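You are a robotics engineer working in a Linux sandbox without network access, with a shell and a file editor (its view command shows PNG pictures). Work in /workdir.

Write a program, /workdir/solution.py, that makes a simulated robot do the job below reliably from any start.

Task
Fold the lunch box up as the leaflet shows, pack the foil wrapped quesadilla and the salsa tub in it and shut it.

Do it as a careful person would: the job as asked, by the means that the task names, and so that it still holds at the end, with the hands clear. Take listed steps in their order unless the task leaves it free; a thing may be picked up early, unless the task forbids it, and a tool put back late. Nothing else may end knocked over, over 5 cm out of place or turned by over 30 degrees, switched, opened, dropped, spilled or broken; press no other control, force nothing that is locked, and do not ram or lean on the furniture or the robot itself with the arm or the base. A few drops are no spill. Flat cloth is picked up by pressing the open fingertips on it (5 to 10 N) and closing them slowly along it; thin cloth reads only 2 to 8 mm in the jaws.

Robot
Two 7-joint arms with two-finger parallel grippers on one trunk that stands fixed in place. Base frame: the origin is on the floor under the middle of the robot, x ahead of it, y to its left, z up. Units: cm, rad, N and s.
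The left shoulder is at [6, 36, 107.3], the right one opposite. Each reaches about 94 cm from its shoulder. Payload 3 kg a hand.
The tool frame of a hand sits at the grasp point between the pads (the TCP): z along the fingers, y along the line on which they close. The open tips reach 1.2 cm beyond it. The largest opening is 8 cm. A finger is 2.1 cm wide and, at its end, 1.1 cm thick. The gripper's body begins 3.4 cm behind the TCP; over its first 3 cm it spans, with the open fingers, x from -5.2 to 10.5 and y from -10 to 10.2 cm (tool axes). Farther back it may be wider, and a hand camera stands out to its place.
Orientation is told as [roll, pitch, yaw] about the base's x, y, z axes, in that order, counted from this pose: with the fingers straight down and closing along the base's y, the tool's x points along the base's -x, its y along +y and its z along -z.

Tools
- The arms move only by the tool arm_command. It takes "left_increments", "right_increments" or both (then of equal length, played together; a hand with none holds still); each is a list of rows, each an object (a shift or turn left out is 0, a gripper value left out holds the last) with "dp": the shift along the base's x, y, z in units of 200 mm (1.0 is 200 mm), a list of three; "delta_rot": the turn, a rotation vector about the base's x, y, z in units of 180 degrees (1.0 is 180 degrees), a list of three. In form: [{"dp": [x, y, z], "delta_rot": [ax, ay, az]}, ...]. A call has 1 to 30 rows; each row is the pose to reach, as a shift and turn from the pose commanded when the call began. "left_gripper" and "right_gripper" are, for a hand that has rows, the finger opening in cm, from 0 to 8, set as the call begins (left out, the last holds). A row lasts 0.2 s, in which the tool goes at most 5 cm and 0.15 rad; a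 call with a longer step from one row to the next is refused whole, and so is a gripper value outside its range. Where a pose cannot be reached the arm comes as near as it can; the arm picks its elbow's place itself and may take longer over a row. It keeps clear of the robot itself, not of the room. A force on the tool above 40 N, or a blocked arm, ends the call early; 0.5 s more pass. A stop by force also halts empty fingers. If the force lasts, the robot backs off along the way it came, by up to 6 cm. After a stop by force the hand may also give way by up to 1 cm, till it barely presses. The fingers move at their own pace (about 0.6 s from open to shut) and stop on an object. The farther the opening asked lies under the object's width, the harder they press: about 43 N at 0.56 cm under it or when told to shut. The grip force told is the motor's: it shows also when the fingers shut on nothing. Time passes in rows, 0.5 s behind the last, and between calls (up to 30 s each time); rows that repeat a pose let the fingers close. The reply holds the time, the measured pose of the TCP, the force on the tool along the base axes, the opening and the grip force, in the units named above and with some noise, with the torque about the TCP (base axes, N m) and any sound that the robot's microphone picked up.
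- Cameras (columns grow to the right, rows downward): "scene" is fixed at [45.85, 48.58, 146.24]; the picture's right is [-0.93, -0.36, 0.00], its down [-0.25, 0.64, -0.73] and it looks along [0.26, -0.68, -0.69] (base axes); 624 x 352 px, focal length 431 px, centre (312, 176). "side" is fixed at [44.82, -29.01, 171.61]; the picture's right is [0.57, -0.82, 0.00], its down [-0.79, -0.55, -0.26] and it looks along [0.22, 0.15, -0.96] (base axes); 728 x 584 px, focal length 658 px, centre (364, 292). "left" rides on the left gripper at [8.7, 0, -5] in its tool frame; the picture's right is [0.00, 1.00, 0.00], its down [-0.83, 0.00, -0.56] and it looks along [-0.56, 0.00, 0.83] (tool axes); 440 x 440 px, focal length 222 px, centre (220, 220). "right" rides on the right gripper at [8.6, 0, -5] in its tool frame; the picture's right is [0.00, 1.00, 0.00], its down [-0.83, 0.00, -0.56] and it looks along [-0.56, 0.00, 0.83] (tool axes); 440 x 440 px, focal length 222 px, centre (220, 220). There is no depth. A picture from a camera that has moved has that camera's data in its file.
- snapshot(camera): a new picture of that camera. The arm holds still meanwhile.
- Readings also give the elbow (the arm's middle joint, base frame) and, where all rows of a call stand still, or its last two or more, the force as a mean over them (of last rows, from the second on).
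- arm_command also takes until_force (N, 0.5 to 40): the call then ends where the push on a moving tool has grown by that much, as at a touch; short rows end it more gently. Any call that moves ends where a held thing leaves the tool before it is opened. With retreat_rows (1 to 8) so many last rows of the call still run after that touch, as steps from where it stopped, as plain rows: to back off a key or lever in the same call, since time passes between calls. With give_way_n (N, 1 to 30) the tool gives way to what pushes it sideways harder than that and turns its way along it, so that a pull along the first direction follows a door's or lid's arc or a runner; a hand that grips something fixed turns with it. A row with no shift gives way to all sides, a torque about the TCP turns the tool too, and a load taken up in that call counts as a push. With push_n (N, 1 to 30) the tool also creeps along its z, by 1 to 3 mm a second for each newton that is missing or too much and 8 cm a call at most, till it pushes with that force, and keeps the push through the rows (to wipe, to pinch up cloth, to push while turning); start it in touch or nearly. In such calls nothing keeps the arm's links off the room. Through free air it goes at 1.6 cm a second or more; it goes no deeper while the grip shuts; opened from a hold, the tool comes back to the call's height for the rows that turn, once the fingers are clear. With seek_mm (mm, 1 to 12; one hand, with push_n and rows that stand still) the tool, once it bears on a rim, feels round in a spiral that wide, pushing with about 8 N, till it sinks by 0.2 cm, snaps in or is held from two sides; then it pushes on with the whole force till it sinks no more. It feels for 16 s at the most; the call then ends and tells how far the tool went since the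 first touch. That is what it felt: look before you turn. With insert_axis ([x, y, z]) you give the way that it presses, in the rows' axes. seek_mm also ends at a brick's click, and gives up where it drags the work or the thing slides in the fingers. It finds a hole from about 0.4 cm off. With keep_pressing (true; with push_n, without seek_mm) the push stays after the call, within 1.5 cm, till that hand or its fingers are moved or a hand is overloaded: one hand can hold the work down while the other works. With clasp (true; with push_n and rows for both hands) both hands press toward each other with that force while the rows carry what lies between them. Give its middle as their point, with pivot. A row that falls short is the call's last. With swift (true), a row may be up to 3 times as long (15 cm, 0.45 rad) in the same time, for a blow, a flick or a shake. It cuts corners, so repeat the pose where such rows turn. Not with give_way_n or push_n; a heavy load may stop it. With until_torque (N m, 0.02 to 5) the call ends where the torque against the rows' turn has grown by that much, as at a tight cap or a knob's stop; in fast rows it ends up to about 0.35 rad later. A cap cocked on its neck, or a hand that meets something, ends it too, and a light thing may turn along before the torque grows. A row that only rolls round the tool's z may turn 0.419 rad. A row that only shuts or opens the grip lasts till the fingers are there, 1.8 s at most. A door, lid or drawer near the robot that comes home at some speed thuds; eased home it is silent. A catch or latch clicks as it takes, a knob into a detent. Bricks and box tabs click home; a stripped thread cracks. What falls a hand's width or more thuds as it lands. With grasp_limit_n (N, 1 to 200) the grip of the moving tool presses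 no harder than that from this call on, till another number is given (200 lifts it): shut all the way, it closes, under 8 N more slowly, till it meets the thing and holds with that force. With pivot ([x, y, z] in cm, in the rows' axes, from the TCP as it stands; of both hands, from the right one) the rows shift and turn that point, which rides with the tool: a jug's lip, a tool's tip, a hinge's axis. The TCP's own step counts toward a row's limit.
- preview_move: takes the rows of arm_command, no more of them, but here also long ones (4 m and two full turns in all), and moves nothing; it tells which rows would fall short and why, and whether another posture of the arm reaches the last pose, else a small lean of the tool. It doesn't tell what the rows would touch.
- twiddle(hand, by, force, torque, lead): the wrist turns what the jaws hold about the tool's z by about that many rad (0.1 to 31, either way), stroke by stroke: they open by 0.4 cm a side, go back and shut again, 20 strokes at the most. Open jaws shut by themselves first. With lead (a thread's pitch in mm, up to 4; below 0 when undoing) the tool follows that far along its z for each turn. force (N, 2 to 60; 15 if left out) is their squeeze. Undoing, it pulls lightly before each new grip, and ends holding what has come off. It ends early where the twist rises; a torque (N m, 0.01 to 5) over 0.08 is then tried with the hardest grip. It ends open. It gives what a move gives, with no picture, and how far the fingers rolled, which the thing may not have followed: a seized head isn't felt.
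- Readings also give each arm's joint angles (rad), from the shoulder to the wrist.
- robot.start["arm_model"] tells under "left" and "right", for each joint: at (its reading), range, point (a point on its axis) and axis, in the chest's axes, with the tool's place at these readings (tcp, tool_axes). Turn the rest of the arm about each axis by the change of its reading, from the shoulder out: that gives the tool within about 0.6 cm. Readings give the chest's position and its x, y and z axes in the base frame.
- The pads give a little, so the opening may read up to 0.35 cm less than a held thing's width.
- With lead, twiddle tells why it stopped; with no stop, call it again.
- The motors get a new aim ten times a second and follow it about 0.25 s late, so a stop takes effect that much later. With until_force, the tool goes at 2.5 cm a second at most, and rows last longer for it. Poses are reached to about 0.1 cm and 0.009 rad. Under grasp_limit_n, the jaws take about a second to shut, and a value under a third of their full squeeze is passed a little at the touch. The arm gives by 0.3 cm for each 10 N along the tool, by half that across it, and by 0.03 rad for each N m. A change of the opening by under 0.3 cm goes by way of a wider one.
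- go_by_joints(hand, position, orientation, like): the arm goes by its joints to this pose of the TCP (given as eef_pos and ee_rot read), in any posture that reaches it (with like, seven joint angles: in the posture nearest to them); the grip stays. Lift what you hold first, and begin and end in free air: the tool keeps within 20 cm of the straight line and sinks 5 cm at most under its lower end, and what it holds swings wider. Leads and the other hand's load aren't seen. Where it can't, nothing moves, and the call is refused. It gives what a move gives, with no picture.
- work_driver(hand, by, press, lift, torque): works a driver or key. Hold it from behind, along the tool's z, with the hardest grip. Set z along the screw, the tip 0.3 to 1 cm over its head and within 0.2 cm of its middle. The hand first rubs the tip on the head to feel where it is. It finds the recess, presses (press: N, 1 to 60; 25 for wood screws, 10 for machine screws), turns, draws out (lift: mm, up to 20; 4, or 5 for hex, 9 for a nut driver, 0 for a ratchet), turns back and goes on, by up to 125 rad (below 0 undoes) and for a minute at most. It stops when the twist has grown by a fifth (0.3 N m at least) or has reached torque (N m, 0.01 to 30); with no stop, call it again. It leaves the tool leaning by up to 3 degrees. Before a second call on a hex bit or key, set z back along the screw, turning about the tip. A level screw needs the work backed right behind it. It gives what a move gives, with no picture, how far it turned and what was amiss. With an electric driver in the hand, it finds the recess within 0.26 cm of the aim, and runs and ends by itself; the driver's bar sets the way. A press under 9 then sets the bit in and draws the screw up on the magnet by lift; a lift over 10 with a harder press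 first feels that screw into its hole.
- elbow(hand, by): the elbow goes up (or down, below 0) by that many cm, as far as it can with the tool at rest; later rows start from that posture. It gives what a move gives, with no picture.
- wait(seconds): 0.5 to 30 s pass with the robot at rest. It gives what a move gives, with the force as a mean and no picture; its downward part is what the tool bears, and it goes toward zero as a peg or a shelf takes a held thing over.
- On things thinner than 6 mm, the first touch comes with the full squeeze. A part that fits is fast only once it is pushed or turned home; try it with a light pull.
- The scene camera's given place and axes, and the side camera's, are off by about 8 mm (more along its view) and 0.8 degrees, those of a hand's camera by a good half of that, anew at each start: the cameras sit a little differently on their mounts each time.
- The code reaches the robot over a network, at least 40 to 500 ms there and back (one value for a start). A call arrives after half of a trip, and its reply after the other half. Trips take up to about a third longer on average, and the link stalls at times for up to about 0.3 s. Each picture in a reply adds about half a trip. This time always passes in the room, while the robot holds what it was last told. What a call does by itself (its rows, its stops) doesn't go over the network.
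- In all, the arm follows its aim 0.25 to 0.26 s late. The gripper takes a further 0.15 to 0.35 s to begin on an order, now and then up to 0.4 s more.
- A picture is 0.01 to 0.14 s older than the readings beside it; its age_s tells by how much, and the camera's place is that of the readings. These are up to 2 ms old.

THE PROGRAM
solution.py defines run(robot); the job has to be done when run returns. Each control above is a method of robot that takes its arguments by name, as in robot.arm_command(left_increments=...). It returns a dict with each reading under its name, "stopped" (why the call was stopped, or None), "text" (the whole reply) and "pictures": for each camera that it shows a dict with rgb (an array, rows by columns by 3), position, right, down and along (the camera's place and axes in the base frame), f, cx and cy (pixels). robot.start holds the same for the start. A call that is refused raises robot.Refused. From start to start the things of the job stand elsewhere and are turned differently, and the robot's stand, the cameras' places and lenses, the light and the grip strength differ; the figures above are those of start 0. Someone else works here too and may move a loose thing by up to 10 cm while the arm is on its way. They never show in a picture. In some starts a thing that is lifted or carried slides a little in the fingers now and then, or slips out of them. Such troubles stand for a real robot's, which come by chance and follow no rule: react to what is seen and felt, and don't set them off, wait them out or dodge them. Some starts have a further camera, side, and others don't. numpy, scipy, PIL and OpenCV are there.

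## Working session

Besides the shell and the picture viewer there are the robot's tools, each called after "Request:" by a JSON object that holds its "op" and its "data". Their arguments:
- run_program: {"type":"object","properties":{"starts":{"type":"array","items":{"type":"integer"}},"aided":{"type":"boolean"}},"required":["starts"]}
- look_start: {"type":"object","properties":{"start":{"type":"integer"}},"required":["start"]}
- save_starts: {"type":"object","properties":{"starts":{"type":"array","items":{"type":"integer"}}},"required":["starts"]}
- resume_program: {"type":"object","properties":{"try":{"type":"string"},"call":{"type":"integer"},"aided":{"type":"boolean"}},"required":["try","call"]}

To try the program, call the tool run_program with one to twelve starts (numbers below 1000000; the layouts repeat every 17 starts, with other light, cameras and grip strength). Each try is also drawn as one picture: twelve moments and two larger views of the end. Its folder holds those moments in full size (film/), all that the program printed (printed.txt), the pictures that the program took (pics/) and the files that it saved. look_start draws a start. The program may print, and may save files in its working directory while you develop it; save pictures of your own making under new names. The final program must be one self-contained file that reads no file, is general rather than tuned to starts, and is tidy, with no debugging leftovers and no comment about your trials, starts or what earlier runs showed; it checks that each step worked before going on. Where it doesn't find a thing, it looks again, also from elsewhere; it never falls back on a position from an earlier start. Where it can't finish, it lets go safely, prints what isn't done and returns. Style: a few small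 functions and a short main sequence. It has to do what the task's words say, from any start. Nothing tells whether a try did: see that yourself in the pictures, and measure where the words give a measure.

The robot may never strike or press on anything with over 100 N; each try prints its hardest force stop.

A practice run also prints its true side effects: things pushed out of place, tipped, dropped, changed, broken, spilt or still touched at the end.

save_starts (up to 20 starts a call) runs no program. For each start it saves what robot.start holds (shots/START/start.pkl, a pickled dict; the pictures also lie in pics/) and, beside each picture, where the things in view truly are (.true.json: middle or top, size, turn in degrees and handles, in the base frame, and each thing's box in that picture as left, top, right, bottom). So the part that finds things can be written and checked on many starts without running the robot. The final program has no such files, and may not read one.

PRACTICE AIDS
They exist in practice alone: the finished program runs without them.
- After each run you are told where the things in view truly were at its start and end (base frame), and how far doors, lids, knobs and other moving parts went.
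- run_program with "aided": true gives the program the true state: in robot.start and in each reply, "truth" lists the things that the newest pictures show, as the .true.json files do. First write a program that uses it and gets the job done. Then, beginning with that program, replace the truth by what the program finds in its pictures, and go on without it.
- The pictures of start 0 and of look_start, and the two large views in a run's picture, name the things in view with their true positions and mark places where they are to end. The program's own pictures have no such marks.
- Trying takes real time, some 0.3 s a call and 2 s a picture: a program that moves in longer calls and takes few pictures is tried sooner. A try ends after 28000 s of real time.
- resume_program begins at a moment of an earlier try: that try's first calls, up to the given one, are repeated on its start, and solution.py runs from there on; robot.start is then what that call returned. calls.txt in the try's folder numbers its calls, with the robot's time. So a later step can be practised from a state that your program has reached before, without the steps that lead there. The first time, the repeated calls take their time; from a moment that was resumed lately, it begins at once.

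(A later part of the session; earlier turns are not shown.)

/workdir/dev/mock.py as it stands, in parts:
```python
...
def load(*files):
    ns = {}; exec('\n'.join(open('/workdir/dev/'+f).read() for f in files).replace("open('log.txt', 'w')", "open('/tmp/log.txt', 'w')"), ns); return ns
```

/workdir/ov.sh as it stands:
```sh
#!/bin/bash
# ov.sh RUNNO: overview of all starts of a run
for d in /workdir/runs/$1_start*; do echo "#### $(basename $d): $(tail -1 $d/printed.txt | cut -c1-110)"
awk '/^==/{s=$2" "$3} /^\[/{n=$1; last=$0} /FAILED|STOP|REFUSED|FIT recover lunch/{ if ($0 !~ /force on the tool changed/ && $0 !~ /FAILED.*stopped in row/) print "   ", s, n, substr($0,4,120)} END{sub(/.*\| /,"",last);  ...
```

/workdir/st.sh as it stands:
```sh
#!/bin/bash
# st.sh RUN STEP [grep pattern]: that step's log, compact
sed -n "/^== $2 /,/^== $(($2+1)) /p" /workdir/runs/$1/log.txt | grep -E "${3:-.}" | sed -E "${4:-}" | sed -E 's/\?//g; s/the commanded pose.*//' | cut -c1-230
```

```bash
cd /workdir; cp -r src src_092
./ov.sh 092 7
```

```text
#### 092_start1: The lunch box is folded, packed and shut.
    12 pack [359] STOP stopped in row 7 (right hand): the held thing left the tool; the commanded pose is now the measured one | 
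    12 pack [360] FAILED check:2 the quesadilla slipped out
    12 pack [385] FIT recover lunch box True [-0.08  0.12 -0.02] 0 front 90/87 back 88/86 lid -1/-0 left side 90/89 right side 89/89
    15 shut_lid [465] STOP stopped in row 11 (right hand): the held thing left the tool; the commanded pose is now the measured one | 
    END [480] BW=89 FW=87 LBE=89 LFE=89 LIW=86 LLW=103 LOW=89 LWT=93 LID=94 RBE=89 RFE=89 RIW=88 RLW=103 ROW=89 RWT=92 TF=86 @48.5,-5.3,-89
#### 092_start10: Stopped: stopped in row 1 (right hand): the force on the tool passed its limit at 40 N (the readings are from 
    12 pack [387] STOP stopped in row 1 (right hand): the force on the tool passed its limit at 40 N (the readings are from after the stop
    12 pack [411] FIT recover lunch box True [-0.03  0.18 -0.03] 0 front 89/87 back 86/84 lid -1/0 left side 90/89 right side 90/90
    12 pack [415] STOP stopped in row 1 (right hand): the force on the tool passed its limit at 40 N (the readings are from after the stop
    12 pack [438] FIT recover lunch box True [-0.04  0.18 -0.03] 0 front 89/87 back 86/84 lid -0/0 left side 90/89 right side 90/90
    12 pack [442] STOP stopped in row 1 (right hand): the force on the tool passed its limit at 40 N (the readings are from after the stop
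    12 pack [465] FIT recover lunch box True [-0.03  0.19 -0.03] 0 front 89/87 back 86/84 lid -0/0 left side 90/89 right side 90/90
    12 pack [469] STOP stopped in row 1 (right hand): the force on the tool passed its limit at 40 N (the readings are from after the stop
#### 092_start11: Stopped: the box is not in sight. Not done: crease left flap, lock left side, place box, pack, pack, fold wing
    9 crease_left_flap [301] STOP stopped in row 1 (right hand): the held thing left the tool; the commanded pose is now the measured one | 
    9 crease_left_flap [306] STOP stopped in row 8 (right hand): the force on the tool passed its limit at 48 N (the readings are from after the stop
    9 crease_left_flap [332] FIT recover lunch box False [-12.12   5.82  -0.01] -1 front 88/84 back 88/84 lid -0/-2 left side 0/0 right side 90/89
    9 crease_left_flap [332] FAILED check:2 the box is not in sight
    9 crease_left_flap [354] FIT recover lunch box False [-4.61 -7.08 -0.01] 127 front 88/84 back 88/84 lid -0/-0 left side 0/0 right side 90/89
    9 crease_left_flap [354] FAILED check:2 the box is not in sight
    9 crease_left_flap [376] FIT recover lunch box False [-4.61 -7.08 -0.01] 127 front 88/84 back 88/84 lid -0/-0 left side 0/0 right side 90/89
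#### 092_start12: Stopped: the salsa tub is not in the fingers. Not done: set aside, raise front, raise back, fold right ears, c
    2 set_aside [70] FAILED pick:23 the salsa tub is not in the fingers
    2 set_aside [94] FIT recover lunch box True [-0.   -0.11  1.1 ] 0 front 0/0 back -0/-0 lid 0/-0 left side -0/-0 right side -0/-0
    2 set_aside [138] FAILED pick:23 the salsa tub is not in the fingers
    2 set_aside [161] FIT recover lunch box True [ 0.01 -0.12  1.1 ] 0 front 0/0 back -0/-0 lid 0/-0 left side -0/-0 right side -0/-0
    2 set_aside [211] FAILED pick:23 the salsa tub is not in the fingers
    2 set_aside [234] FIT recover lunch box True [-0.   -0.12  1.1 ] 0 front 0/0 back -0/-0 lid 0/-0 left side -0/-0 right side -0/-0
    2 set_aside [284] FAILED pick:23 the salsa tub is not in the fingers
#### 092_start15: The lunch box is folded, packed and shut.
    10 lock_left_side [328] STOP stopped in row 9 (left hand): the held thing left the tool; the commanded pose is now the measured one | 
    15 shut_lid [442] STOP stopped in row 11 (right hand): the held thing left the tool; the commanded pose is now the measured one | 
    END [457] BW=89 FW=87 LBE=89 LFE=89 LIW=86 LLW=103 LOW=89 LWT=93 LID=93 RBE=89 RFE=89 RIW=88 RLW=103 ROW=89 RWT=91 TF=86 @49.0,-5.2,-88
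#### 092_start16: The lunch box is folded, packed and shut.
    0 get_bearings [18] FAILED check:2 the table was not felt
    0 get_bearings [46] FAILED check:2 the table was not felt
    0 get_bearings [74] FAILED check:2 the table was not felt
    15 shut_lid [500] STOP stopped in row 10 (right hand): the held thing left the tool; the commanded pose is now the measured one | 
    END [515] BW=88 FW=86 LBE=89 LFE=89 LIW=87 LLW=103 LOW=89 LWT=92 LID=94 RBE=89 RFE=89 RIW=88 RLW=103 ROW=89 RWT=91 TF=85 @49.0,-5.4,-88
#### 092_start4: Stopped: the lid is not right down. Not done: shut lid
    3 raise_front [93] FAILED check:2 the front wall is not in the fingers
    3 raise_front [118] FIT recover lunch box True [ 0.05 -0.02  0.  ] 0 front 30/29 back 0/-0 lid -0/0 left side 0/0 right side 1/1
    15 shut_lid [481] STOP stopped in row 10 (right hand): the held thing left the tool; the commanded pose is now the measured one | 
    15 shut_lid [496] FAILED check:2 the lid is not right down
    15 shut_lid [520] FIT recover lunch box True [-0.06  0.03  0.  ] 1 front 91/87 back 89/88 lid 86/94 left side 89/89 right side 89/89
    15 shut_lid [530] FAILED check:2 the lid is not right down
    15 shut_lid [553] FIT recover lunch box True [-0.1   0.04  0.  ] 1 front 90/87 back 89/88 lid 86/94 left side 90/89 right side 89/89
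#### 092_start5: The lunch box is folded, packed and shut.
    15 shut_lid [425] STOP stopped in row 11 (right hand): the held thing left the tool; the commanded pose is now the measured one | 
    END [440] BW=89 FW=87 LBE=89 LFE=89 LIW=86 LLW=103 LOW=89 LWT=93 LID=93 RBE=89 RFE=89 RIW=89 RLW=103 ROW=89 RWT=90 TF=86 @49.1,-5.2,-87
#### 092_start6: Stopped: the lid sprang open. Not done: shut lid
    15 shut_lid [434] STOP stopped in row 11 (right hand): the held thing left the tool; the commanded pose is now the measured one | 
    15 shut_lid [449] FAILED check:2 the lid is not right down
    15 shut_lid [473] FIT recover lunch box True [-0.06  0.08 -0.01] 0 front 89/86 back 89/88 lid 83/85 left side 89/89 right side 89/89
    15 shut_lid [483] FAILED check:2 the lid is not right down
    15 shut_lid [506] FIT recover lunch box True [ 0.    0.14 -0.01] 0 front 88/86 back 89/88 lid 83/85 left side 90/89 right side 89/89
    15 shut_lid [508] FAILED check:2 the lid sprang open
    15 shut_lid [530] FIT recover lunch box True [-0.01  0.16 -0.01] 0 front 89/86 back 89/88 lid 83/85 left side 90/89 right side 89/89
#### 092_start7: Stopped: the lid sprang open. Not done: shut lid
    15 shut_lid [394] STOP stopped in row 10 (right hand): the held thing left the tool; the commanded pose is now the measured one | 
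    15 shut_lid [409] FAILED check:2 the lid is not right down
    15 shut_lid [433] FIT recover lunch box True [ 0.03  0.01 -0.01] 0 front 89/86 back 88/88 lid 84/94 left side 89/89 right side 90/89
    15 shut_lid [435] FAILED check:2 the lid sprang open
    15 shut_lid [457] FIT recover lunch box True [ 0.03  0.02 -0.01] 0 front 89/86 back 88/88 lid 84/94 left side 89/89 right side 90/89
    15 shut_lid [459] FAILED check:2 the lid sprang open
    15 shut_lid [481] FIT recover lunch box True [ 0.03  0.   -0.01] 0 front 89/86 back 88/88 lid 84/94 left side 89/89 right side 90/89
#### 092_start8: Stopped: stopped in row 1 (right hand): the force on the tool passed its limit at 54 N (the readings are from 
    10 lock_left_side [318] STOP stopped in row 1 (left hand): the force on the tool passed its limit at 40 N (the readings are from after the stop)
    10 lock_left_side [344] FIT recover lunch box True [ 0.03  0.03 -0.01] 0 front 89/86 back 87/85 lid -1/0 left side 89/90 right side 90/89
    13 pack [418] STOP stopped in row 1 (right hand): the force on the tool passed its limit at 40 N (the readings are from after the stop
    13 pack [442] FIT recover lunch box True [ 0.02  0.09 -0.01] 0 front 90/87 back 87/85 lid -1/0 left side 90/89 right side 89/89
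    13 pack [446] STOP stopped in row 1 (right hand): the force on the tool passed its limit at 40 N (the readings are from after the stop
    13 pack [469] FIT recover lunch box True [ 0.02  0.11 -0.01] 0 front 89/87 back 87/85 lid -1/0 left side 90/89 right side 89/89
    13 pack [473] STOP stopped in row 1 (right hand): the force on the tool passed its limit at 40 N (the readings are from after the stop
#### 092_start9: Stopped: the lid sprang open. Not done: shut lid
    15 shut_lid [432] STOP stopped in row 11 (right hand): the held thing left the tool; the commanded pose is now the measured one | 
    15 shut_lid [439] FAILED check:2 the lid sprang open
    15 shut_lid [463] FIT recover lunch box True [-0.09  0.08 -0.02] 0 front 88/86 back 87/86 lid 83/87 left side 89/89 right side 89/89
    15 shut_lid [465] FAILED check:2 the lid sprang open
    15 shut_lid [487] FIT recover lunch box True [-0.1   0.02 -0.02] 0 front 88/86 back 86/86 lid 83/87 left side 90/89 right side 88/89
    15 shut_lid [497] FAILED check:2 the lid is not right down
    15 shut_lid [520] FIT recover lunch box True [-0.12  0.04 -0.02] 0 front 88/86 back 86/86 lid 83/88 left side 90/89 right side 89/89
```

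```bash
cd /workdir; echo S12; ./st.sh 092_start12 0 "feel_table|FIT" | cut -c1-150; echo S16; ./st.sh 092_start16 0 "feel_table|FIT" | cut -c1-150 | sed -n '1,5p;16,24p'; echo S10; grep -E "^\[(38[3-7])\]" -A1 runs/092_start10/log.txt | sed -E 's/\| BW.*//' | cut -c1-150; echo S8; grep -E "^\[(41[5-8])\]" -A1 runs/092_start8/log.txt | sed -E 's/\| BW.*//' | cut -c1-150; grep -E "^\[(31[4-8])\]" -A1 runs/092_start8/log.txt | sed -E 's/ RBE.*@/ @/' | cut -c1-210
```

```text
S12
   FIT get_bearings:4 lunch box q=0.98 err [ 0.01 -0.12  0.  ] -0.2 prior [ 0.05 -0.08]
[16] feel_table:3 l[8.8 -4.3 29.2] F[0.1 -0.3 0.0] g0.02 |  @48.9,-0.8,-123
[17] feel_table:3 l[4.9 15.9 13.2] F[0.0 0.8 -0.5] g0.02 |  @48.9,-0.8,-123
[18] feel_table:3 l[4.9 16.0 3.2] F[-1.3 0.4 0.2] g0.02 |  @48.9,-0.8,-123
[19] feel_table:4 l[4.9 16.0 2.6] F[-1.3 -1.9 4.9] g0.02 |  @48.9,-0.8,-123
[20] feel_table:7 l[5.0 15.9 4.1] F[-0.4 0.7 -0.1] g0.02 |  @48.9,-0.8,-123
[21] feel_table:8 l[4.7 16.0 25.4] F[0.1 -0.3 0.1] g0.02 |  @48.9,-0.8,-123
[22] feel_table:8 l[13.3 -5.0 25.3] F[-0.5 -0.4 0.6] g0.02 |  @48.9,-0.8,-123
   FIT get_bearings:6 lunch box q=0.98 err [ 0.01 -0.12  1.1 ] -0.3 prior [ 0.27 -0.42]
   FIT get_bearings:9 quesadilla q=0.96 err [0.06 0.04 1.1 ] -1.1 prior [-0.31  0.05]
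   FIT get_bearings:9 salsa tub q=0.96 err [-0.03 -0.07  1.1 ] 61.2 prior [ 0.03 -0.36]
S16
   FIT get_bearings:4 lunch box q=0.98 err [-0.03  0.06  0.  ] 0.3 prior [0.29 0.28]
[15] feel_table:3 l[13.2 -3.3 29.2] F[0.5 0.4 -1.0] g0.00 |  @43.2,-2.8,-134
[16] feel_table:3 l[-0.0 -7.4 13.2] F[-0.4 0.9 -0.8] g0.00 |  @43.2,-2.8,-134
[17] feel_table:3 l[-0.0 -7.6 3.2] F[-0.7 -0.3 -0.5] g0.00 r[14.1 23.0 29.2] F[-0.1 -0.6 -0.6] g7.99 |  @43.2,-2.8,-134
[18] feel_table:4 l[-0.2 -7.6 1.5] F[0.7 -0.3 2.3] g0.00 |  @43.3,-2.8,-134
   FIT get_bearings:4 lunch box q=0.98 err [ 0. -0.  0.] -0.2 prior [-0.   -0.14]
[99] feel_table:3 l[13.0 -3.8 29.2] F[-0.2 -0.2 -0.2] g0.02 |  @43.7,-2.9,-134
[100] feel_table:3 l[0.0 -7.6 13.2] F[0.0 0.0 0.2] g0.02 |  @43.7,-2.9,-134
[101] feel_table:3 l[0.1 -7.5 3.3] F[-1.2 0.2 0.3] g0.02 |  @43.7,-2.9,-134
[102] feel_table:4 l[0.1 -7.5 1.5] F[-0.1 -1.1 4.0] g0.02 |  @43.7,-2.9,-134
[103] feel_table:7 l[0.1 -7.6 3.1] F[0.6 -0.3 0.2] g0.02 |  @43.7,-2.9,-134
[104] feel_table:8 l[-0.0 -7.8 24.2] F[-0.4 1.2 0.0] g0.02 |  @43.7,-2.9,-134
[105] feel_table:8 l[17.3 -5.1 24.2] F[0.1 0.6 -0.8] g0.02 r[14.3 22.6 29.2] F[0.6 -0.5 0.1] g7.99 |  @43.7,-2.9,-134
   FIT get_bearings:6 lunch box q=0.98 err [ 0. -0.  0.] -0.2 prior [-0.28  0.15]
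S10
[383] pack:2 l[8.5 -5.5 24.2] F[-0.4 0.3 0.0] g2.49 
[384] pack:2 l[17.6 2.3 24.2] F[-0.0 0.9 -0.2] g2.49 r[15.2 2.0 24.2] F[0.1 0.4 0.1] g2.48 
[385] pick:12 l[17.7 2.3 24.2] F[-0.4 -0.0 -0.3] g2.49 r[15.1 2.0 24.2] F[-0.6 -0.5 0.1] g7.42 
[386] pick:12 r[38.6 0.3 14.0] F[-6.4 3.5 -1.4] g7.42 
[387] pick:12 r[38.6 0.4 12.9] F[-2.1 -1.5 0.3] g7.42 
   STOP stopped in row 1 (right hand): the force on the tool passed its limit at 40 N (the readings are from after the stop); the commande | 
S8
[415] pick:12 r[21.9 -2.8 14.0] F[-0.2 -0.4 -0.1] g5.04 
[416] pick:12 r[21.9 -2.8 14.0] F[0.1 0.5 -0.2] g7.46 
[417] pick:12 r[52.6 -0.9 13.9] F[-17.8 9.3 -5.3] g7.46 
[418] pick:12 l[17.5 2.2 24.2] F[-0.1 -0.2 -0.3] g2.46 r[52.9 -1.0 13.3] F[-2.9 -1.3 2.1] g7.46 
   STOP stopped in row 1 (right hand): the force on the tool passed its limit at 40 N (the readings are from after the stop); the commande | 
[314] release:2 l[7.7 -0.5 3.2] F[0.7 -1.0 2.4] g1.68 r[4.7 -5.5 4.2] F[0.3 -0.2 0.1] g2.49 | BW=85 FW=88 LBE=89 LFE=89 LIW=83 LOW=89 LWT=83 @54.0,-16.6,-89
[315] release:2 l[7.7 -0.6 3.1] F[1.8 0.3 1.8] g1.68 r[8.7 -5.9 10.1] F[-0.7 0.2 -0.3] g2.49 | BW=85 FW=88 LBE=89 LFE=89 LIW=84 LOW=89 LWT=82 @54.1,-16.6,-89
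[316] click_home:2 l[7.6 -0.6 3.1] F[1.7 -3.5 14.1] g1.67 | BW=85 FW=88 LBE=90 LFE=90 LIW=89 LOW=90 LWT=78 @54.1,-16.6,-89
[317] click_home:2 l[7.6 -0.6 3.1] F[7.9 -6.2 29.0] g1.68 r[8.6 -6.0 10.1] F[0.0 0.0 1.7] g2.49 | BW=85 FW=88 LBE=90 LFE=90 LIW=89 LOW=90 LWT=78 @54.1,-16.7,-89
[318] click_home:3 l[8.1 -0.6 3.0] F[-0.4 0.4 0.7] g0.88 r[8.3 -6.0 10.1] F[0.3 -0.1 -0.1] g2.49 | BW=85 FW=86 LBE=89 LFE=90 LIW=103 LOW=90 LWT=77 @54.2,-17.1,-89
   STOP stopped in row 1 (left hand): the force on the tool passed its limit at 40 N (the readings are from after the stop); the commanded | 
```

```bash
cd /workdir; echo S11; grep -E "^\[(29[7-9]|30[0-9]|31[0-6])\]" runs/092_start11/log.txt | sed -E 's/\?//g; s/ RBE.*@/ @/; s/LBE=.. LFE=..//' | cut -c1-190; echo S4; grep -E "^\[(8[5-9]|9[0-3])\]" -A1 runs/092_start4/log.txt | sed -E 's/\?//g' | cut -c1-190
```

```text
S11
[297] fold_ear:7 l[5.7 -2.5 4.1] F[0.5 0.2 1.5] g0.02 | BW=87 FW=87 8 @53.9,-17.0,-89
[298] fold_ear:9 l[11.8 -2.7 9.0] F[0.6 0.2 0.0] g0.02 r[4.8 -5.5 4.4] F[-0.3 -0.8 0.8] g0.29 | BW=87 FW=87  @54.0,-17.0,-90 tilt1
[299] swing_front:4 | BW=87 FW=87  @54.0,-17.0,-90 tilt1
[300] crease_flap:14 r[5.3 -5.6 8.5] F[0.5 -1.1 -0.1] g0.00 | BW=87 FW=84  @54.1,-16.5,-90
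[301] crease_flap:15 l[11.3 -2.9 10.7] F[-0.2 -1.0 0.4] g0.02 | BW=87 FW=84  @54.1,-16.5,-90
[302] crease_flap:15 l[11.3 -2.9 11.6] F[0.2 -1.0 0.8] g0.02 | BW=87 FW=84  @54.1,-16.5,-90
[303] crease_flap:15 l[22.7 -3.1 11.7] F[0.2 -0.8 -0.4] g0.02 | BW=87 FW=84  @54.1,-16.5,-90
[304] crease_flap:15 l[22.6 -3.2 8.7] F[-0.4 0.3 -0.2] g0.02 | BW=87 FW=84  @54.1,-16.5,-90
[305] crease_flap:16 l[18.7 -3.1 3.9] F[0.9 -0.3 0.1] g0.02 | BW=87 FW=84  @54.1,-16.5,-90
[306] crease_flap:18 l[16.5 -2.8 4.6] F[-0.2 -0.1 0.0] g0.02 r[5.4 -4.6 6.4] F[-1.9 0.7 3.0] g1.39 | BW=87 FW=85  @53.6,-16.5,-91
[307] clear_hands:7 l[16.6 -3.5 4.6] F[0.1 -0.2 -0.8] g2.98 r[5.4 -5.3 6.4] F[-0.3 -1.4 0.9] g0.02 | BW=87 FW=85  @54.3,-16.6,-91
[308] clear_hands:8 l[16.6 -3.5 5.6] F[-0.1 0.6 -0.3] g2.98 | BW=87 FW=85  @54.3,-16.6,-91
[309] clear_hands:9 l[19.2 -3.6 11.0] F[-1.1 0.2 -0.4] g2.98 | BW=87 FW=85  @54.3,-16.6,-91
[310] clear_hands:10 l[19.6 -3.5 24.0] F[-0.3 0.6 0.3] g2.98 r[5.4 -5.2 6.4] F[-0.7 -0.7 1.3] g0.02 | BW=87 FW=85  @54.3,-16.6,-91
[311] clear_hands:7 r[5.4 -3.8 6.5] F[-0.1 1.3 1.8] g2.97 | BW=84 FW=84  LID=-2 @52.9,-16.6,-91
[312] clear_hands:8 r[5.4 -3.4 7.3] F[-0.5 0.6 0.7] g3.02 | BW=84 FW=84  LID=-2 @52.5,-16.6,-91 tilt5
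[313] clear_hands:9 r[5.4 -3.0 12.2] F[-0.7 -0.0 0.1] g3.00 | BW=84 FW=84  @51.9,-20.0,-91 tilt8
[314] clear_hands:10 l[22.9 -0.5 23.9] F[1.3 0.6 -0.8] g2.98 r[5.4 -2.8 24.1] F[-0.1 -0.9 -0.2] g3.00 | BW=84 FW=84  @51.7,-19.9,-90 tilt11
[315] survey:5 l[22.7 -0.6 29.1] F[0.4 -0.6 0.5] g2.98 r[5.4 -2.7 24.1] F[0.6 -0.1 -0.1] g3.00 | BW=84 FW=84  @51.6,-19.9,-90 tilt11
[316] survey:5 l[22.7 -0.5 29.2] F[0.1 1.1 -0.1] g7.99 | BW=84 FW=84  @51.5,-19.9,-90 tilt13
S4
[85] lift_front:12 l[6.3 -7.2 1.0] F[0.5 -0.1 -0.2] g7.01 |  @47.6,-8.4,-91
[86] lift_front:13 r[5.9 5.2 1.6] F[3.1 -2.6 9.8] g8.02 |  @47.7,-8.4,-91
[87] lift_front:13 r[5.9 5.2 1.6] F[0.6 -2.7 18.8] g8.02 |  @47.7,-8.4,-91
[88] lift_front:13 r[5.9 5.2 1.6] F[2.2 -5.2 24.6] g8.02 |  @47.7,-8.4,-91
[89] lift_front:13 r[5.9 5.2 1.6] F[1.5 -2.2 23.7] g8.02 |  @47.7,-8.4,-91
[90] lift_front:17 l[6.1 -5.4 4.7] F[4.5 -10.8 6.0] g7.17 r[5.7 5.2 1.6] F[-0.7 5.1 20.0] g7.92 | FW=47 @48.3,-8.4,-94
[91] lift_front:19 l[6.0 -6.1 4.5] F[-1.1 -4.1 -0.3] g4.52 r[5.7 5.2 1.6] F[0.3 4.6 20.0] g7.92 | FW=54 @48.3,-8.4,-94
[92] lift_front:19 l[6.0 -7.2 4.0] F[-0.1 -2.8 -0.1] g2.07 r[5.7 5.2 1.6] F[-0.5 4.8 20.4] g7.92 | FW=54 @48.3,-8.4,-94
[93] lift_front:19 l[5.9 -7.6 4.0] F[-0.8 3.3 6.2] g0.70 r[5.8 5.2 1.6] F[0.3 3.1 20.4] g7.92 | FW=57 @48.2,-8.4,-93
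   FAILED check:2 the front wall is not in the fingers
```

```bash
cd /workdir; python3 - <<'EOF'
import glob,numpy as np
for d in sorted(glob.glob('runs/09[12]_*'),key=lambda d:int(d.split('start')[1])):
    try: s=eval(open(d+'/state01.txt').read()); print(d[5:],round(s['edge'],1),round(s['right_end'],1),round(s['table'],2),end=' | ')
    except Exception as e: print(d,e)
EOF
echo; sed -n 1,200p dev/mock.py | grep -n -i -A22 "def check\|def links\|def caps" | head -70; sed -n '/^387/p;/^386/p' runs/092_start10/calls.txt | cut -c1-400;  sed -n '/^417/p' runs/092_start8/calls.txt | cut -c1-400; ls runs/092_start8/film
```

```text
092_start1 40.2 -52.6 73.98 | 091_start1 40.2 -52.6 73.98 | 091_start2 30.2 -52.6 73.98 | 091_start3 35.0 -57.4 73.99 | 091_start4 40.2 -52.6 73.98 | 092_start4 40.2 -52.6 74.0 | 092_start5 39.8 -57.4 74.0 | 092_start6 30.2 -52.6 73.99 | 091_start7 25.0 -57.4 73.99 | 092_start7 25.0 -57.4 73.99 | 092_start8 30.2 -62.6 73.99 | 091_start9 30.2 -52.6 73.98 | 092_start9 30.2 -52.6 73.98 | 092_start10 35.0 -52.6 73.97 | 092_start11 40.2 -62.6 73.99 | 092_start12 30.2 -52.6 75.1 | 091_start13 40.2 -62.6 73.97 | 092_start15 40.2 -62.6 73.99 | 091_start15 40.2 -62.6 73.99 | 092_start16 25.4 -57.4 74.0 | 
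45:    def check(s):
46-        w = s.worst; w['arms'] = min(w['arms'], s.apart()); n, c, r = s.balls('right', s.q['right']); w['elbow'] = min(w['elbow'], round((c[:, 1]-r).min(), 1))
47-        for h, q in s.q.items():
48-            rg = np.array(s.M[h]['range']); d = np.minimum(q-rg[:, 0], rg[:, 1]-q); w['lim'] = min(w['lim'], (round(d.min(), 2), h[0], int(d.argmin())+1))
49-        if s.hook: s.hook(s)
50-    def reply(s):
51-        r = dict(stopped=None, text='', time_s=s.t, truth=s.truth, pictures={})
52-        for h, q in s.q.items():
53-            p, R = s.cmd[h]
54-            r.update({h+'_eef_pos': p, h+'_ee_rot': Rot.from_matrix(R @ DOWN).as_euler('xyz'), h+'_contact_force': np.zeros(3), h+'_finger_gap': s.gap[h], h+'_joint angles': q, h+'_grasp_force': 0, h+'_elbow': s.fk(h, q)[4][3], h+'_wrist_torque': np.zeros(3)})
55-        return r
56-    def arm_command(s, **a):
57-        hs = [h for h in s.q if h+'_increments' in a]; c0 = dict(s.cmd)
58-        for h in hs: s.gap[h] = a.get(h+'_gripper', s.gap[h])
59-        for i in range(len(a[hs[0]+'_increments'])):
60-            for h in hs:
61-                row = a[h+'_increments'][i]; s.cmd[h] = (c0[h][0]+20*np.array(row.get('dp', [0]*3)), Rot.from_rotvec(np.pi*np.array(row.get('delta_rot', [0]*3))).as_matrix() @ c0[h][1])
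62-                q, e = s.solve(h, s.q[h], *s.cmd[h], n=8); s.worst['speed'] = max(s.worst['speed'], round(np.abs(q-s.q[h]).max(), 2)); s.q[h] = q; s.worst['j6'] = min(s.worst.get('j6', 9), round(abs(q[5]), 2)); s.worst['err'] = max(s.worst['err'], round(e, 1))
63-            s.t += .2; s.check()
64-        s.t += .6; return s.reply()
65-    def go_by_joints(s, hand, position, orientation, like):
66-        s.cmd[hand] = (np.array(position), Rot.from_euler('xyz', orientation).as_matrix() @ DOWN); q0 = s.q[hand]
67-        q, e = s.solve(hand, np.array(like), *s.cmd[hand], like=np.array(like), n=80); s.worst['err'] = max(s.worst['err'], round(e, 1)); keep = s.cmd[hand]
386 784.0 s go_by_joints
387 785.3 s arm_command
417 729.7 s go_by_joints
00_0s.png
01_43s.png
02_70s.png
03_110s.png
04_155s.png
05_218s.png
06_274s.png
07_380s.png
08_530s.png
09_696s.png
10_772s.png
11_878s.png
```

```bash
cd /workdir; sed -n 1,44p dev/mock.py | cut -c1-260; grep -n -A14 "def hand_hulls" dev/model.py | cut -c1-240; python3 - <<'EOF'
import pickle,glob
for run in ('092_start8','092_start10'):
    for f in sorted(glob.glob(f'runs/{run}/look*.pkl'))[-1:]:
        T=pickle.load(open(f,'rb'))['truth']; print(run,[ (k,v['centre']) for k,v in T.items() if 'lunch box ' not in k])
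EOF
```

```text
"""kinematic stand-in for the robot: postures, joint limits, elbow, arm-arm distance"""
import pickle, numpy as np
from scipy.spatial.transform import Rotation as Rot
DOWN = np.diag([-1., 1., -1.])
def rv(a, t):
    K = np.array([[0, -a[2], a[1]], [a[2], 0, -a[0]], [-a[1], a[0], 0]]); return np.eye(3)+np.sin(t)*K+(1-np.cos(t))*K @ K
class Mock:
    class Refused(Exception): pass
    def __init__(s, st=14):
        S = pickle.load(open(f'/workdir/shots/{st}/start.pkl', 'rb')); s.S = S; s.M = S['arm_model']; s.CH = np.array(S['chest position'])
        s.q = {h: np.array(S[h+'_joint angles']) for h in ('left', 'right')}; s.gap = dict(left=8, right=8)
        s.A = {h: (np.array(m['axis'])/np.linalg.norm(m['axis'], axis=1)[:, None], np.array(m['point'])) for h, m in s.M.items() if h in s.q}
        s.cmd = {h: s.fk(h, s.q[h])[:2] for h in s.q}; s.t = 0; s.truth = []; s.reset(); s.start = {**S, **s.reply()}; s.hook = None
    def reset(s): s.worst = dict(arms=(99,), elbow=99, lim=(9,), err=0, speed=0)
    def fk(s, h, q):
        m = s.M[h]; R = np.eye(3); t = np.zeros(3); a = []; p = []
        for ax, pt, d in zip(*s.A[h], q-m['at']):
            a.append(R @ ax); p.append(R @ pt+t); r = rv(ax, d); t = t+R @ (pt-r @ pt); R = R @ r
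        P = R @ m['tcp']+t; a = np.array(a); p = np.array(p)
        return P+s.CH, Rot.from_matrix(R @ np.array(m['tool_axes']).T).as_matrix(), np.c_[np.cross(a, P-p), a*20].T, a, p+s.CH
    def solve(s, h, q, P, R, like=None, n=5):
        rg = np.array(s.M[h]['range']); q = q.copy()
        for i in range(n):
            p, r, J = s.fk(h, q)[:3]; e = np.r_[P-p, 20*Rot.from_matrix(R @ r.T).as_rotvec()]
            if like is None and np.abs(e).max() < .02: break
            for k in range(2):
                Ji = J.T @ np.linalg.inv(J @ J.T+np.eye(6)*.05); d = Ji @ e
                if like is not None and i < n-10: d += (np.eye(7)-Ji @ J) @ (like-q)*.3
                d *= min(1, .25/max(1e-9, np.abs(d).max())); bad = (q+d < rg[:, 0]) | (q+d > rg[:, 1])
                if not bad.any(): break
                J = J*~bad
            q = np.clip(q+d, rg[:, 0], rg[:, 1])
        return q, np.linalg.norm(e)
    def balls(s, h, q):
        P, R, _, a, p = s.fk(h, q); E, W = p[3], p[4]; f = a[4]*np.sign(a[4] @ (W-E)); a6 = a[5]*(1 if h == 'right' else -1); z = R[:, 2]; out = []
        def cap(n, u, v, r): out.extend((n, c, r) for c in np.linspace(u, v, int(np.linalg.norm(u-v)/2.5)+2))
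        cap('elbow', E-6*a[3], E+6*a[3], 6); cap('fore', W-34*f, W-21*f, 6); cap('fork', W-20*f+6*a6, W+8*a6, 4.8); cap('l6', W-2*a6, W+5*a6, 5.2)
        cap('l7', P-25*z, P-13*z, 5); cap('hand', P-7*z-8*R[:, 1], P-7*z+8*R[:, 1], 4); cap('cam', P-7*z+9*R[:, 0], P-8*z, 1.8)
        return [o[0] for o in out], np.array([o[1] for o in out]), np.array([o[2] for o in out])
    def apart(s, q=None):
        q = q or s.q; (n, c, r), (m, d, t) = [s.balls(h, q[h]) for h in ('left', 'right')]
        D = np.linalg.norm(c[:, None]-d, axis=2)-r[:, None]-t
        H = np.isin(n, ('hand', 'cam'))[:, None] & np.isin(m, ('hand', 'cam')); D = D+H*30
        i, j = np.unravel_index(D.argmin(), D.shape); return round(D[i, j], 1), n[i], m[j]
34:def hand_hulls(p, R, gap=0):
35-    return [FING[0].at(p+R[:, 1]*gap/2, R), FING[1].at(p-R[:, 1]*gap/2, R)]+[h.at(p, R) for h in BODY]
36-def at_tip(q, R, T=(0, 0, 1.2), gap=0): return hand_hulls(np.asarray(q, float)-R @ np.asarray(T, float), R, gap)
37-def slab(name, poly): return Hull(name, [(u, v, w) for u, v in poly for w in (0, .3)])
38-def rect(u0, u1, v0, v1): return [(u0, v0), (u1, v0), (u1, v1), (u0, v1)]
39-HZ = 0.15
40-PAN = {'floor': (None, None, None, rect(-8.2, 8.2, -5.15, 5.15)),
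41-       'FW': ('floor', (0, -5.27), -X, rect(-7.9, 7.9, -10.2, -5.4)), 'BW': ('floor', (0, 5.27), X, rect(-7.9, 7.9, 5.4, 10.2)),
42-       'LID': ('BW', (0, 10.31), X, rect(-7.1, 7.1, 10.45, 20.35)),
43-       'TF': ('LID', (0, 20.48), X, [(-6.7, 20.6), (6.7, 20.6), (6.7, 23), (6, 24.3), (4.6, 24.95), (-4.6, 24.95), (-6, 24.3), (-6.7, 23)])}
44-for S, k in (('L', -1), ('R', 1)):
45-    m = lambda P: [(k*u, v) for u, v in P]; ax = -k*Y
46-    ear = [(8.15, 5.55), (12.5, 5.55), (12.87, 5.95), (12.87, 8.55), (10.4, 10.05), (8.15, 10.2)]
47-    PAN[S+'OW'] = ('floor', (k*8.33, 0), ax, m(rect(8.45, 13.3, -5.4, 5.4)))
48-    PAN[S+'WT'] = (S+'OW', (k*13.42, 0), ax, m(rect(13.45, 14.1, -5.05, 5.05)))
092_start8 [('lunch box', [48.2, -4.8, 74.1]), ('foil wrapped quesadilla', [48.7, -6.9, 75.1]), ('salsa tub', [47.0, -58.0, 75.0]), ('green lid', [46.8, 16.2, 75.2]), ('red lid', [55.6, 16.2, 75.2]), ('white lid', [38.0, 16.2, 75.2]), ('salsa cup', [46.8, 24.8, 75.7]), ('sour cream cup', [55.6, 24.8, 75.7]), ('guacamole cup', [38.0, 24.8, 75.7])]
092_start10 [('lunch box', [48.0, -4.9, 74.1]), ('foil wrapped quesadilla', [48.8, -44.0, 74.8]), ('salsa tub', [58.7, -40.6, 75.0]), ('green lid', [51.8, 26.2, 75.2]), ('white lid', [43.0, 26.2, 75.2]), ('red lid', [60.6, 26.2, 75.2]), ('salsa cup', [51.8, 34.8, 75.7])]
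```

```bash
cd /workdir; python3 - <<'EOF'
from PIL import Image
import pickle,glob,numpy as np
ims=[]
for run,k in (('092_start8',(1,)),('092_start10',(1,))):
    fs=[f for f in sorted(glob.glob(f'runs/{run}/look*.pkl'))[:8]]
    Ls=[pickle.load(open(f,'rb')) for f in fs]; Ls=[L for L in Ls if L['camera']=='right']
    ims+=[Ls[1]['picture']['rgb']]
a=Image.open('runs/092_start8/film/10_772s.png').convert('RGB'); a=a.resize((a.width*440//a.height,440))
Image.fromarray(np.hstack(ims+[np.array(a)])).save('/tmp/o.png')
EOF
```

```text
(no output)
```

View /tmp/o.png

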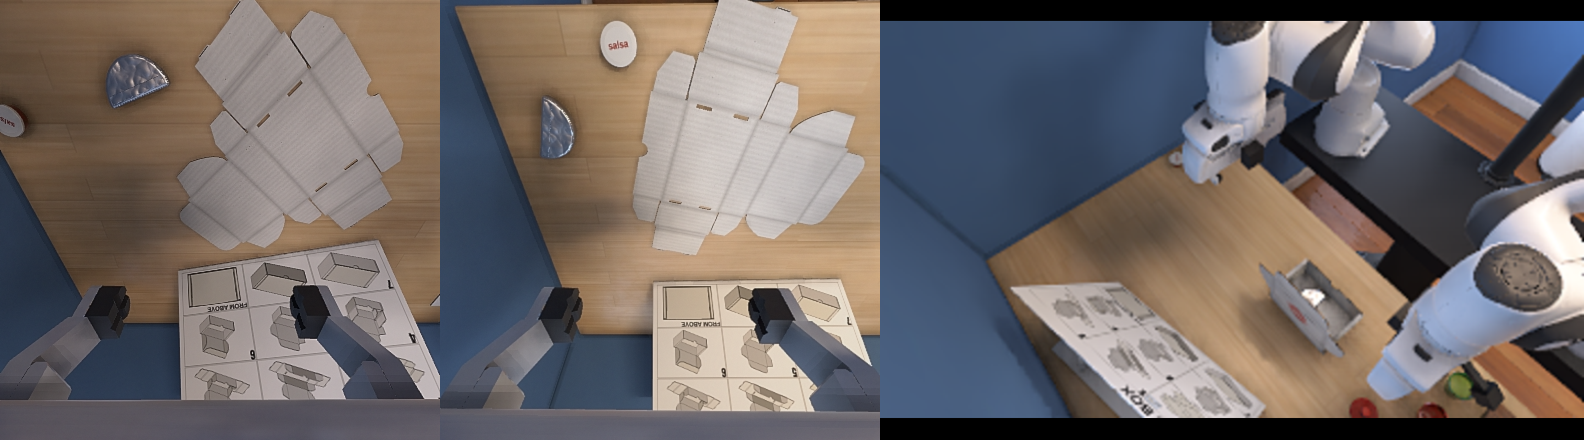

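```bash
cd /workdir; ls; wc -l src/*.py; cat src/a_core.py
```

```text
__pycache__
dev
lg.sh
mk.sh
mk2.sh
mkd.sh
ov.sh
pics
res.sh
runs
shots
solution.py
src
src_086
src_089
src_090
src_091
src_092
st.sh
start0
  250 src/a_core.py
  237 src/b_sight.py
   73 src/c_job.py
  698 src/d_steps.py
  105 src/probe.py
   18 src/x1.py
    9 src/x2.py
 1390 total
"""Folds the flat lunch box up, packs the quesadilla and the salsa tub in it and shuts it.

Lengths are in cm, angles in degrees. Places on the box are given as (u, v, w): from the middle of its floor
toward the working arm's own side, toward the lid, and up. So one routine serves either arm.
"""
import re
from contextlib import suppress
from itertools import product

import cv2
import numpy as np
from scipy.optimize import least_squares
from scipy.spatial.transform import Rotation

X, Y, Z = np.eye(3)
DOWN = np.diag([-1., 1., -1.])


class Failed(Exception):
    """A step did not do what it should."""


def check(ok, problem):
    if not ok:
        raise Failed(problem)


# ---------------------------------------------------------------- geometry

def sind(a):
    return np.sin(np.radians(a))


def cosd(a):
    return np.cos(np.radians(a))


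def wrap(a):
    return (a + 180) % 360 - 180


def rot(axis, a):
    return Rotation.from_rotvec(np.radians(a) * axis).as_matrix()


def turn_between(start, end):
    return Rotation.from_matrix(end @ start.T).as_rotvec()


def hand(camera, lean=0., roll=0.):
    """Fingers down with the camera at this azimuth; lean tilts the wrist away from the camera, roll across it."""
    return rot(Z, camera + 180) @ rot(Y, lean) @ rot(X, roll) @ DOWN


def keyed(a, table):
    """The table's other columns, interpolated at a in its first."""
    first, *others = np.transpose(table)
    return [np.interp(a, first, column) for column in others]


class Frame:
    """A place and a turn on the table; with side -1 it is mirrored, for the left arm."""

    def __init__(self, origin, yaw, side=1):
        self.origin, self.yaw, self.side = np.array(origin, float), yaw, side
        self.axes = rot(Z, yaw) @ np.diag([side, 1, 1])

    def of(self, arm):
        return Frame(self.origin, self.yaw, arm.side)

    def point(self, local):
        return self.origin + np.asarray(local, float) @ self.axes.T

    def local(self, point):
        return (point - self.origin) @ self.axes

    def pose(self, local, turn, tool_point=(0, 0, 1.2)):
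        """The tool pose that puts a point of the tool, by default the middle of its tips, at this place."""
        turn = self.axes @ turn
        return self.point(local) - turn @ tool_point, turn @ np.diag([1, self.side, 1])

    def offset(self, pose, by):
        return pose[0] + self.axes @ by, pose[1]


# ---------------------------------------------------------------- arms

def rows_through(start, paths, step, turn):
    """Cuts the arms' paths into rows of poses that are at most step and turn apart."""
    rows = [start]
    for goals in zip(*paths):
        legs = [(p, R, q - p, turn_between(R, S)) for (p, R), (q, S) in zip(rows[-1], goals)]
        count = max(max(1, np.linalg.norm(d) / step, np.linalg.norm(r) / turn) for _, _, d, r in legs)
        for f in np.linspace(0, 1, int(np.ceil(count)) + 1)[1:]:
            rows.append([(p + f * d, Rotation.from_rotvec(f * r).as_matrix() @ R) for p, R, d, r in legs])
    return rows[1:]


class Rig:
    """The robot, its last reply and the clicks that it has heard."""

    def __init__(self, robot):
        self.robot, self.reply, self.clicks = robot, robot.start, 0
        self.left, self.right = self.arms = Arm(self, 'left', -1), Arm(self, 'right', 1)
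        self.left.other, self.right.other = self.right, self.left

    def call(self, control, **arguments):
        try:
            self.reply = {**self.reply, 'stopped': None, 'text': '', **getattr(self.robot, control)(**arguments)}
        except self.robot.Refused as refusal:
            raise Failed(f'the robot refused: {refusal}')
        self.clicks += ' '.join(re.findall('heard.*', self.reply['text'])).count('click')
        if self.reply['stopped']:
            for arm in self.arms:
                arm.aim = arm.pose
        return self.reply['stopped']

    def play(self, paths, step=4.5, turn=.14, **options):
        """Moves arms together along lists of poses. A thing leaving the fingers only interrupts the move."""
        rows = rows_through([arm.aim for arm in paths], paths.values(), step, turn)
        while rows:
            part = rows[:30]
            for arm, poses in zip(paths, zip(*part)):
                p, R = arm.aim
                options[arm.name + '_increments'] = [
                    dict(dp=((q - p) / 20).tolist(), delta_rot=(turn_between(R, S) / np.pi).tolist()) for q, S in poses]
                arm.aim = poses[-1]
            stopped = self.call('arm_command', **options)
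            check(not stopped or 'left the tool' in stopped, stopped)
            rows = rows[int(re.search(r'\d+', stopped)[0]) - 1 if stopped else 30:]
            if stopped:
                rows = rows_through([arm.aim for arm in paths], zip(*rows), step, turn)
        for arm in paths:
            miss = np.linalg.norm(arm.pose[0] - arm.aim[0])
            short = miss > 2 and 'push_n' not in options
            if short or 'push_n' in options or (miss > .4 and np.linalg.norm(arm.force) < 3):
                arm.find_aim()
            check(not short, f'the {arm.name} arm fell short')


class Arm:
    def __init__(self, rig, name, side):
        self.rig, self.name, self.side = rig, name, side
        self.aim = self.pose

    def reading(self, name):
        return np.array(self.rig.reply[f'{self.name}_{name}'], float)

    @property
    def pose(self):
        return self.reading('eef_pos'), Rotation.from_euler('xyz', self.reading('ee_rot')).as_matrix() @ DOWN

    @property
    def force(self):
        return self.reading('contact_force')

    @property
    def gap(self):
        return float(self.reading('finger_gap'))

    def find_aim(self):
        """The motors aim at the measured pose, less what the arm gives under its load."""
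        p, R = self.pose
        self.aim = p - R @ (self.force @ R * [.015, .015, .03]), R

    def move(self, *path, grip=None, **options):
        if grip is not None:
            options[self.name + '_gripper'] = min(grip, 8)
        self.rig.play({self: path}, **options)

    def stay(self, rows=2, **options):
        self.move(*[self.aim] * rows, **options)

    def shift(self, by, **options):
        self.move((self.aim[0] + by, self.aim[1]), **options)

    def reach(self, *path, **options):
        """Moves, then takes out the error that is left."""
        self.move(*path, **options)
        if np.linalg.norm(self.pose[0] - path[-1][0]) > .07:
            self.aim = self.pose
            self.move(path[-1])

    def feel(self, pose):
        """Goes slowly toward a pose. Tells whether it got there without meeting anything."""
        with suppress(Failed):
            self.move(pose, step=.35, until_force=5)
            return True

    def chain(self, angles):
        """The tool's place and axes, and the places of the joints, at these joint angles."""
        start = self.rig.robot.start
        model, place, turn, joints = start['arm_model'][self.name], np.array(start['chest position']), np.eye(3), []
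        for axis, point, a in zip(np.array(model['axis']), model['point'], angles - model['at']):
            joints.append(place + turn @ point)
            turn = turn @ rot(axis, np.degrees(a))
            place = joints[-1] - turn @ point
        return place + turn @ model['tcp'], turn @ np.transpose(model['tool_axes']), joints

    def posture(self, pose, elbow_out, twist):
        """Joint angles for a pose, with the elbow that far outside the upright plane through shoulder and tool.

        The forearm's twist is near the given one, or with None for the elbow just that.
        """
        (p, R), k = pose, -self.side
        low, high = np.transpose(self.rig.robot.start['arm_model'][self.name]['range'])
        shoulder = self.chain(low)[2][1]
        bearing = np.arctan2(p[1] - shoulder[1], p[0] - shoulder[0])
        roll = (k * (np.arctan2(R[1, 0], R[0, 0]) - bearing) + np.pi - 2.35) % (2 * np.pi) - 3.93
        usual = np.array([-k * bearing, .3, 0, 2.2, twist, .6, roll - twist])
        outward = k * np.array([-np.sin(bearing), np.cos(bearing), 0])

        def misfit(angles):
            place, axes, joints = self.chain(angles)
            swivel = angles[4] - usual[4] if elbow_out is None else .2 * ((joints[3] - shoulder) @ outward - elbow_out)
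            return np.r_[place - p, 20 * turn_between(R, axes), swivel, .05 * (angles - usual)]
        first = np.clip(usual, low + .1, high - .1)
        return least_squares(misfit, first, bounds=(low + .05, high - .05), xtol=1e-4, ftol=1e-4).x

    def fly(self, pose, via=0 * Z, grip=None, elbow_out=0., twist=0., rise=True):
        """Goes by the joints to a place off the pose, in a posture fit for the work there, and straight on to it."""
        over = pose[0] + via
        if rise and self.aim[0][2] < over[2] - .5:
            self.shift((over[2] - self.aim[0][2]) * Z)
        if grip is not None and abs(self.gap - grip) > .3:
            self.stay(grip=grip)
        stopped = self.rig.call('go_by_joints', hand=self.name, position=over.tolist(),
                                orientation=Rotation.from_matrix(pose[1] @ DOWN).as_euler('xyz').tolist(),
                                like=self.posture(pose, elbow_out, twist).tolist())
        self.aim = self.pose
        check(not stopped, stopped)
        if via.any():
            self.move(pose)

    def press(self, newtons):
        """From 5 mm above the card, presses on it with this force and none sideways."""
        self.shift(-(.5 + newtons / 50) * Z, step=.2)
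        for _ in range(3):
            error = self.force - newtons * Z
            if np.abs(error).max() < 2.2:
                break
            self.move(*[(self.aim[0] + np.clip(error / [50, 50, 32], -.4, .4), self.aim[1])] * 3)

    def bear_down(self, newtons):
        """Presses straight down and keeps that up till the hand is moved again."""
        self.stay(8, push_n=newtons, insert_axis=[0, 0, -1], keep_pressing=True)

    def let_go(self, back=6., gap=2.5):
        self.stay(grip=gap, grasp_limit_n=200)
        self.shift(-back * self.aim[1][:, 2])
```

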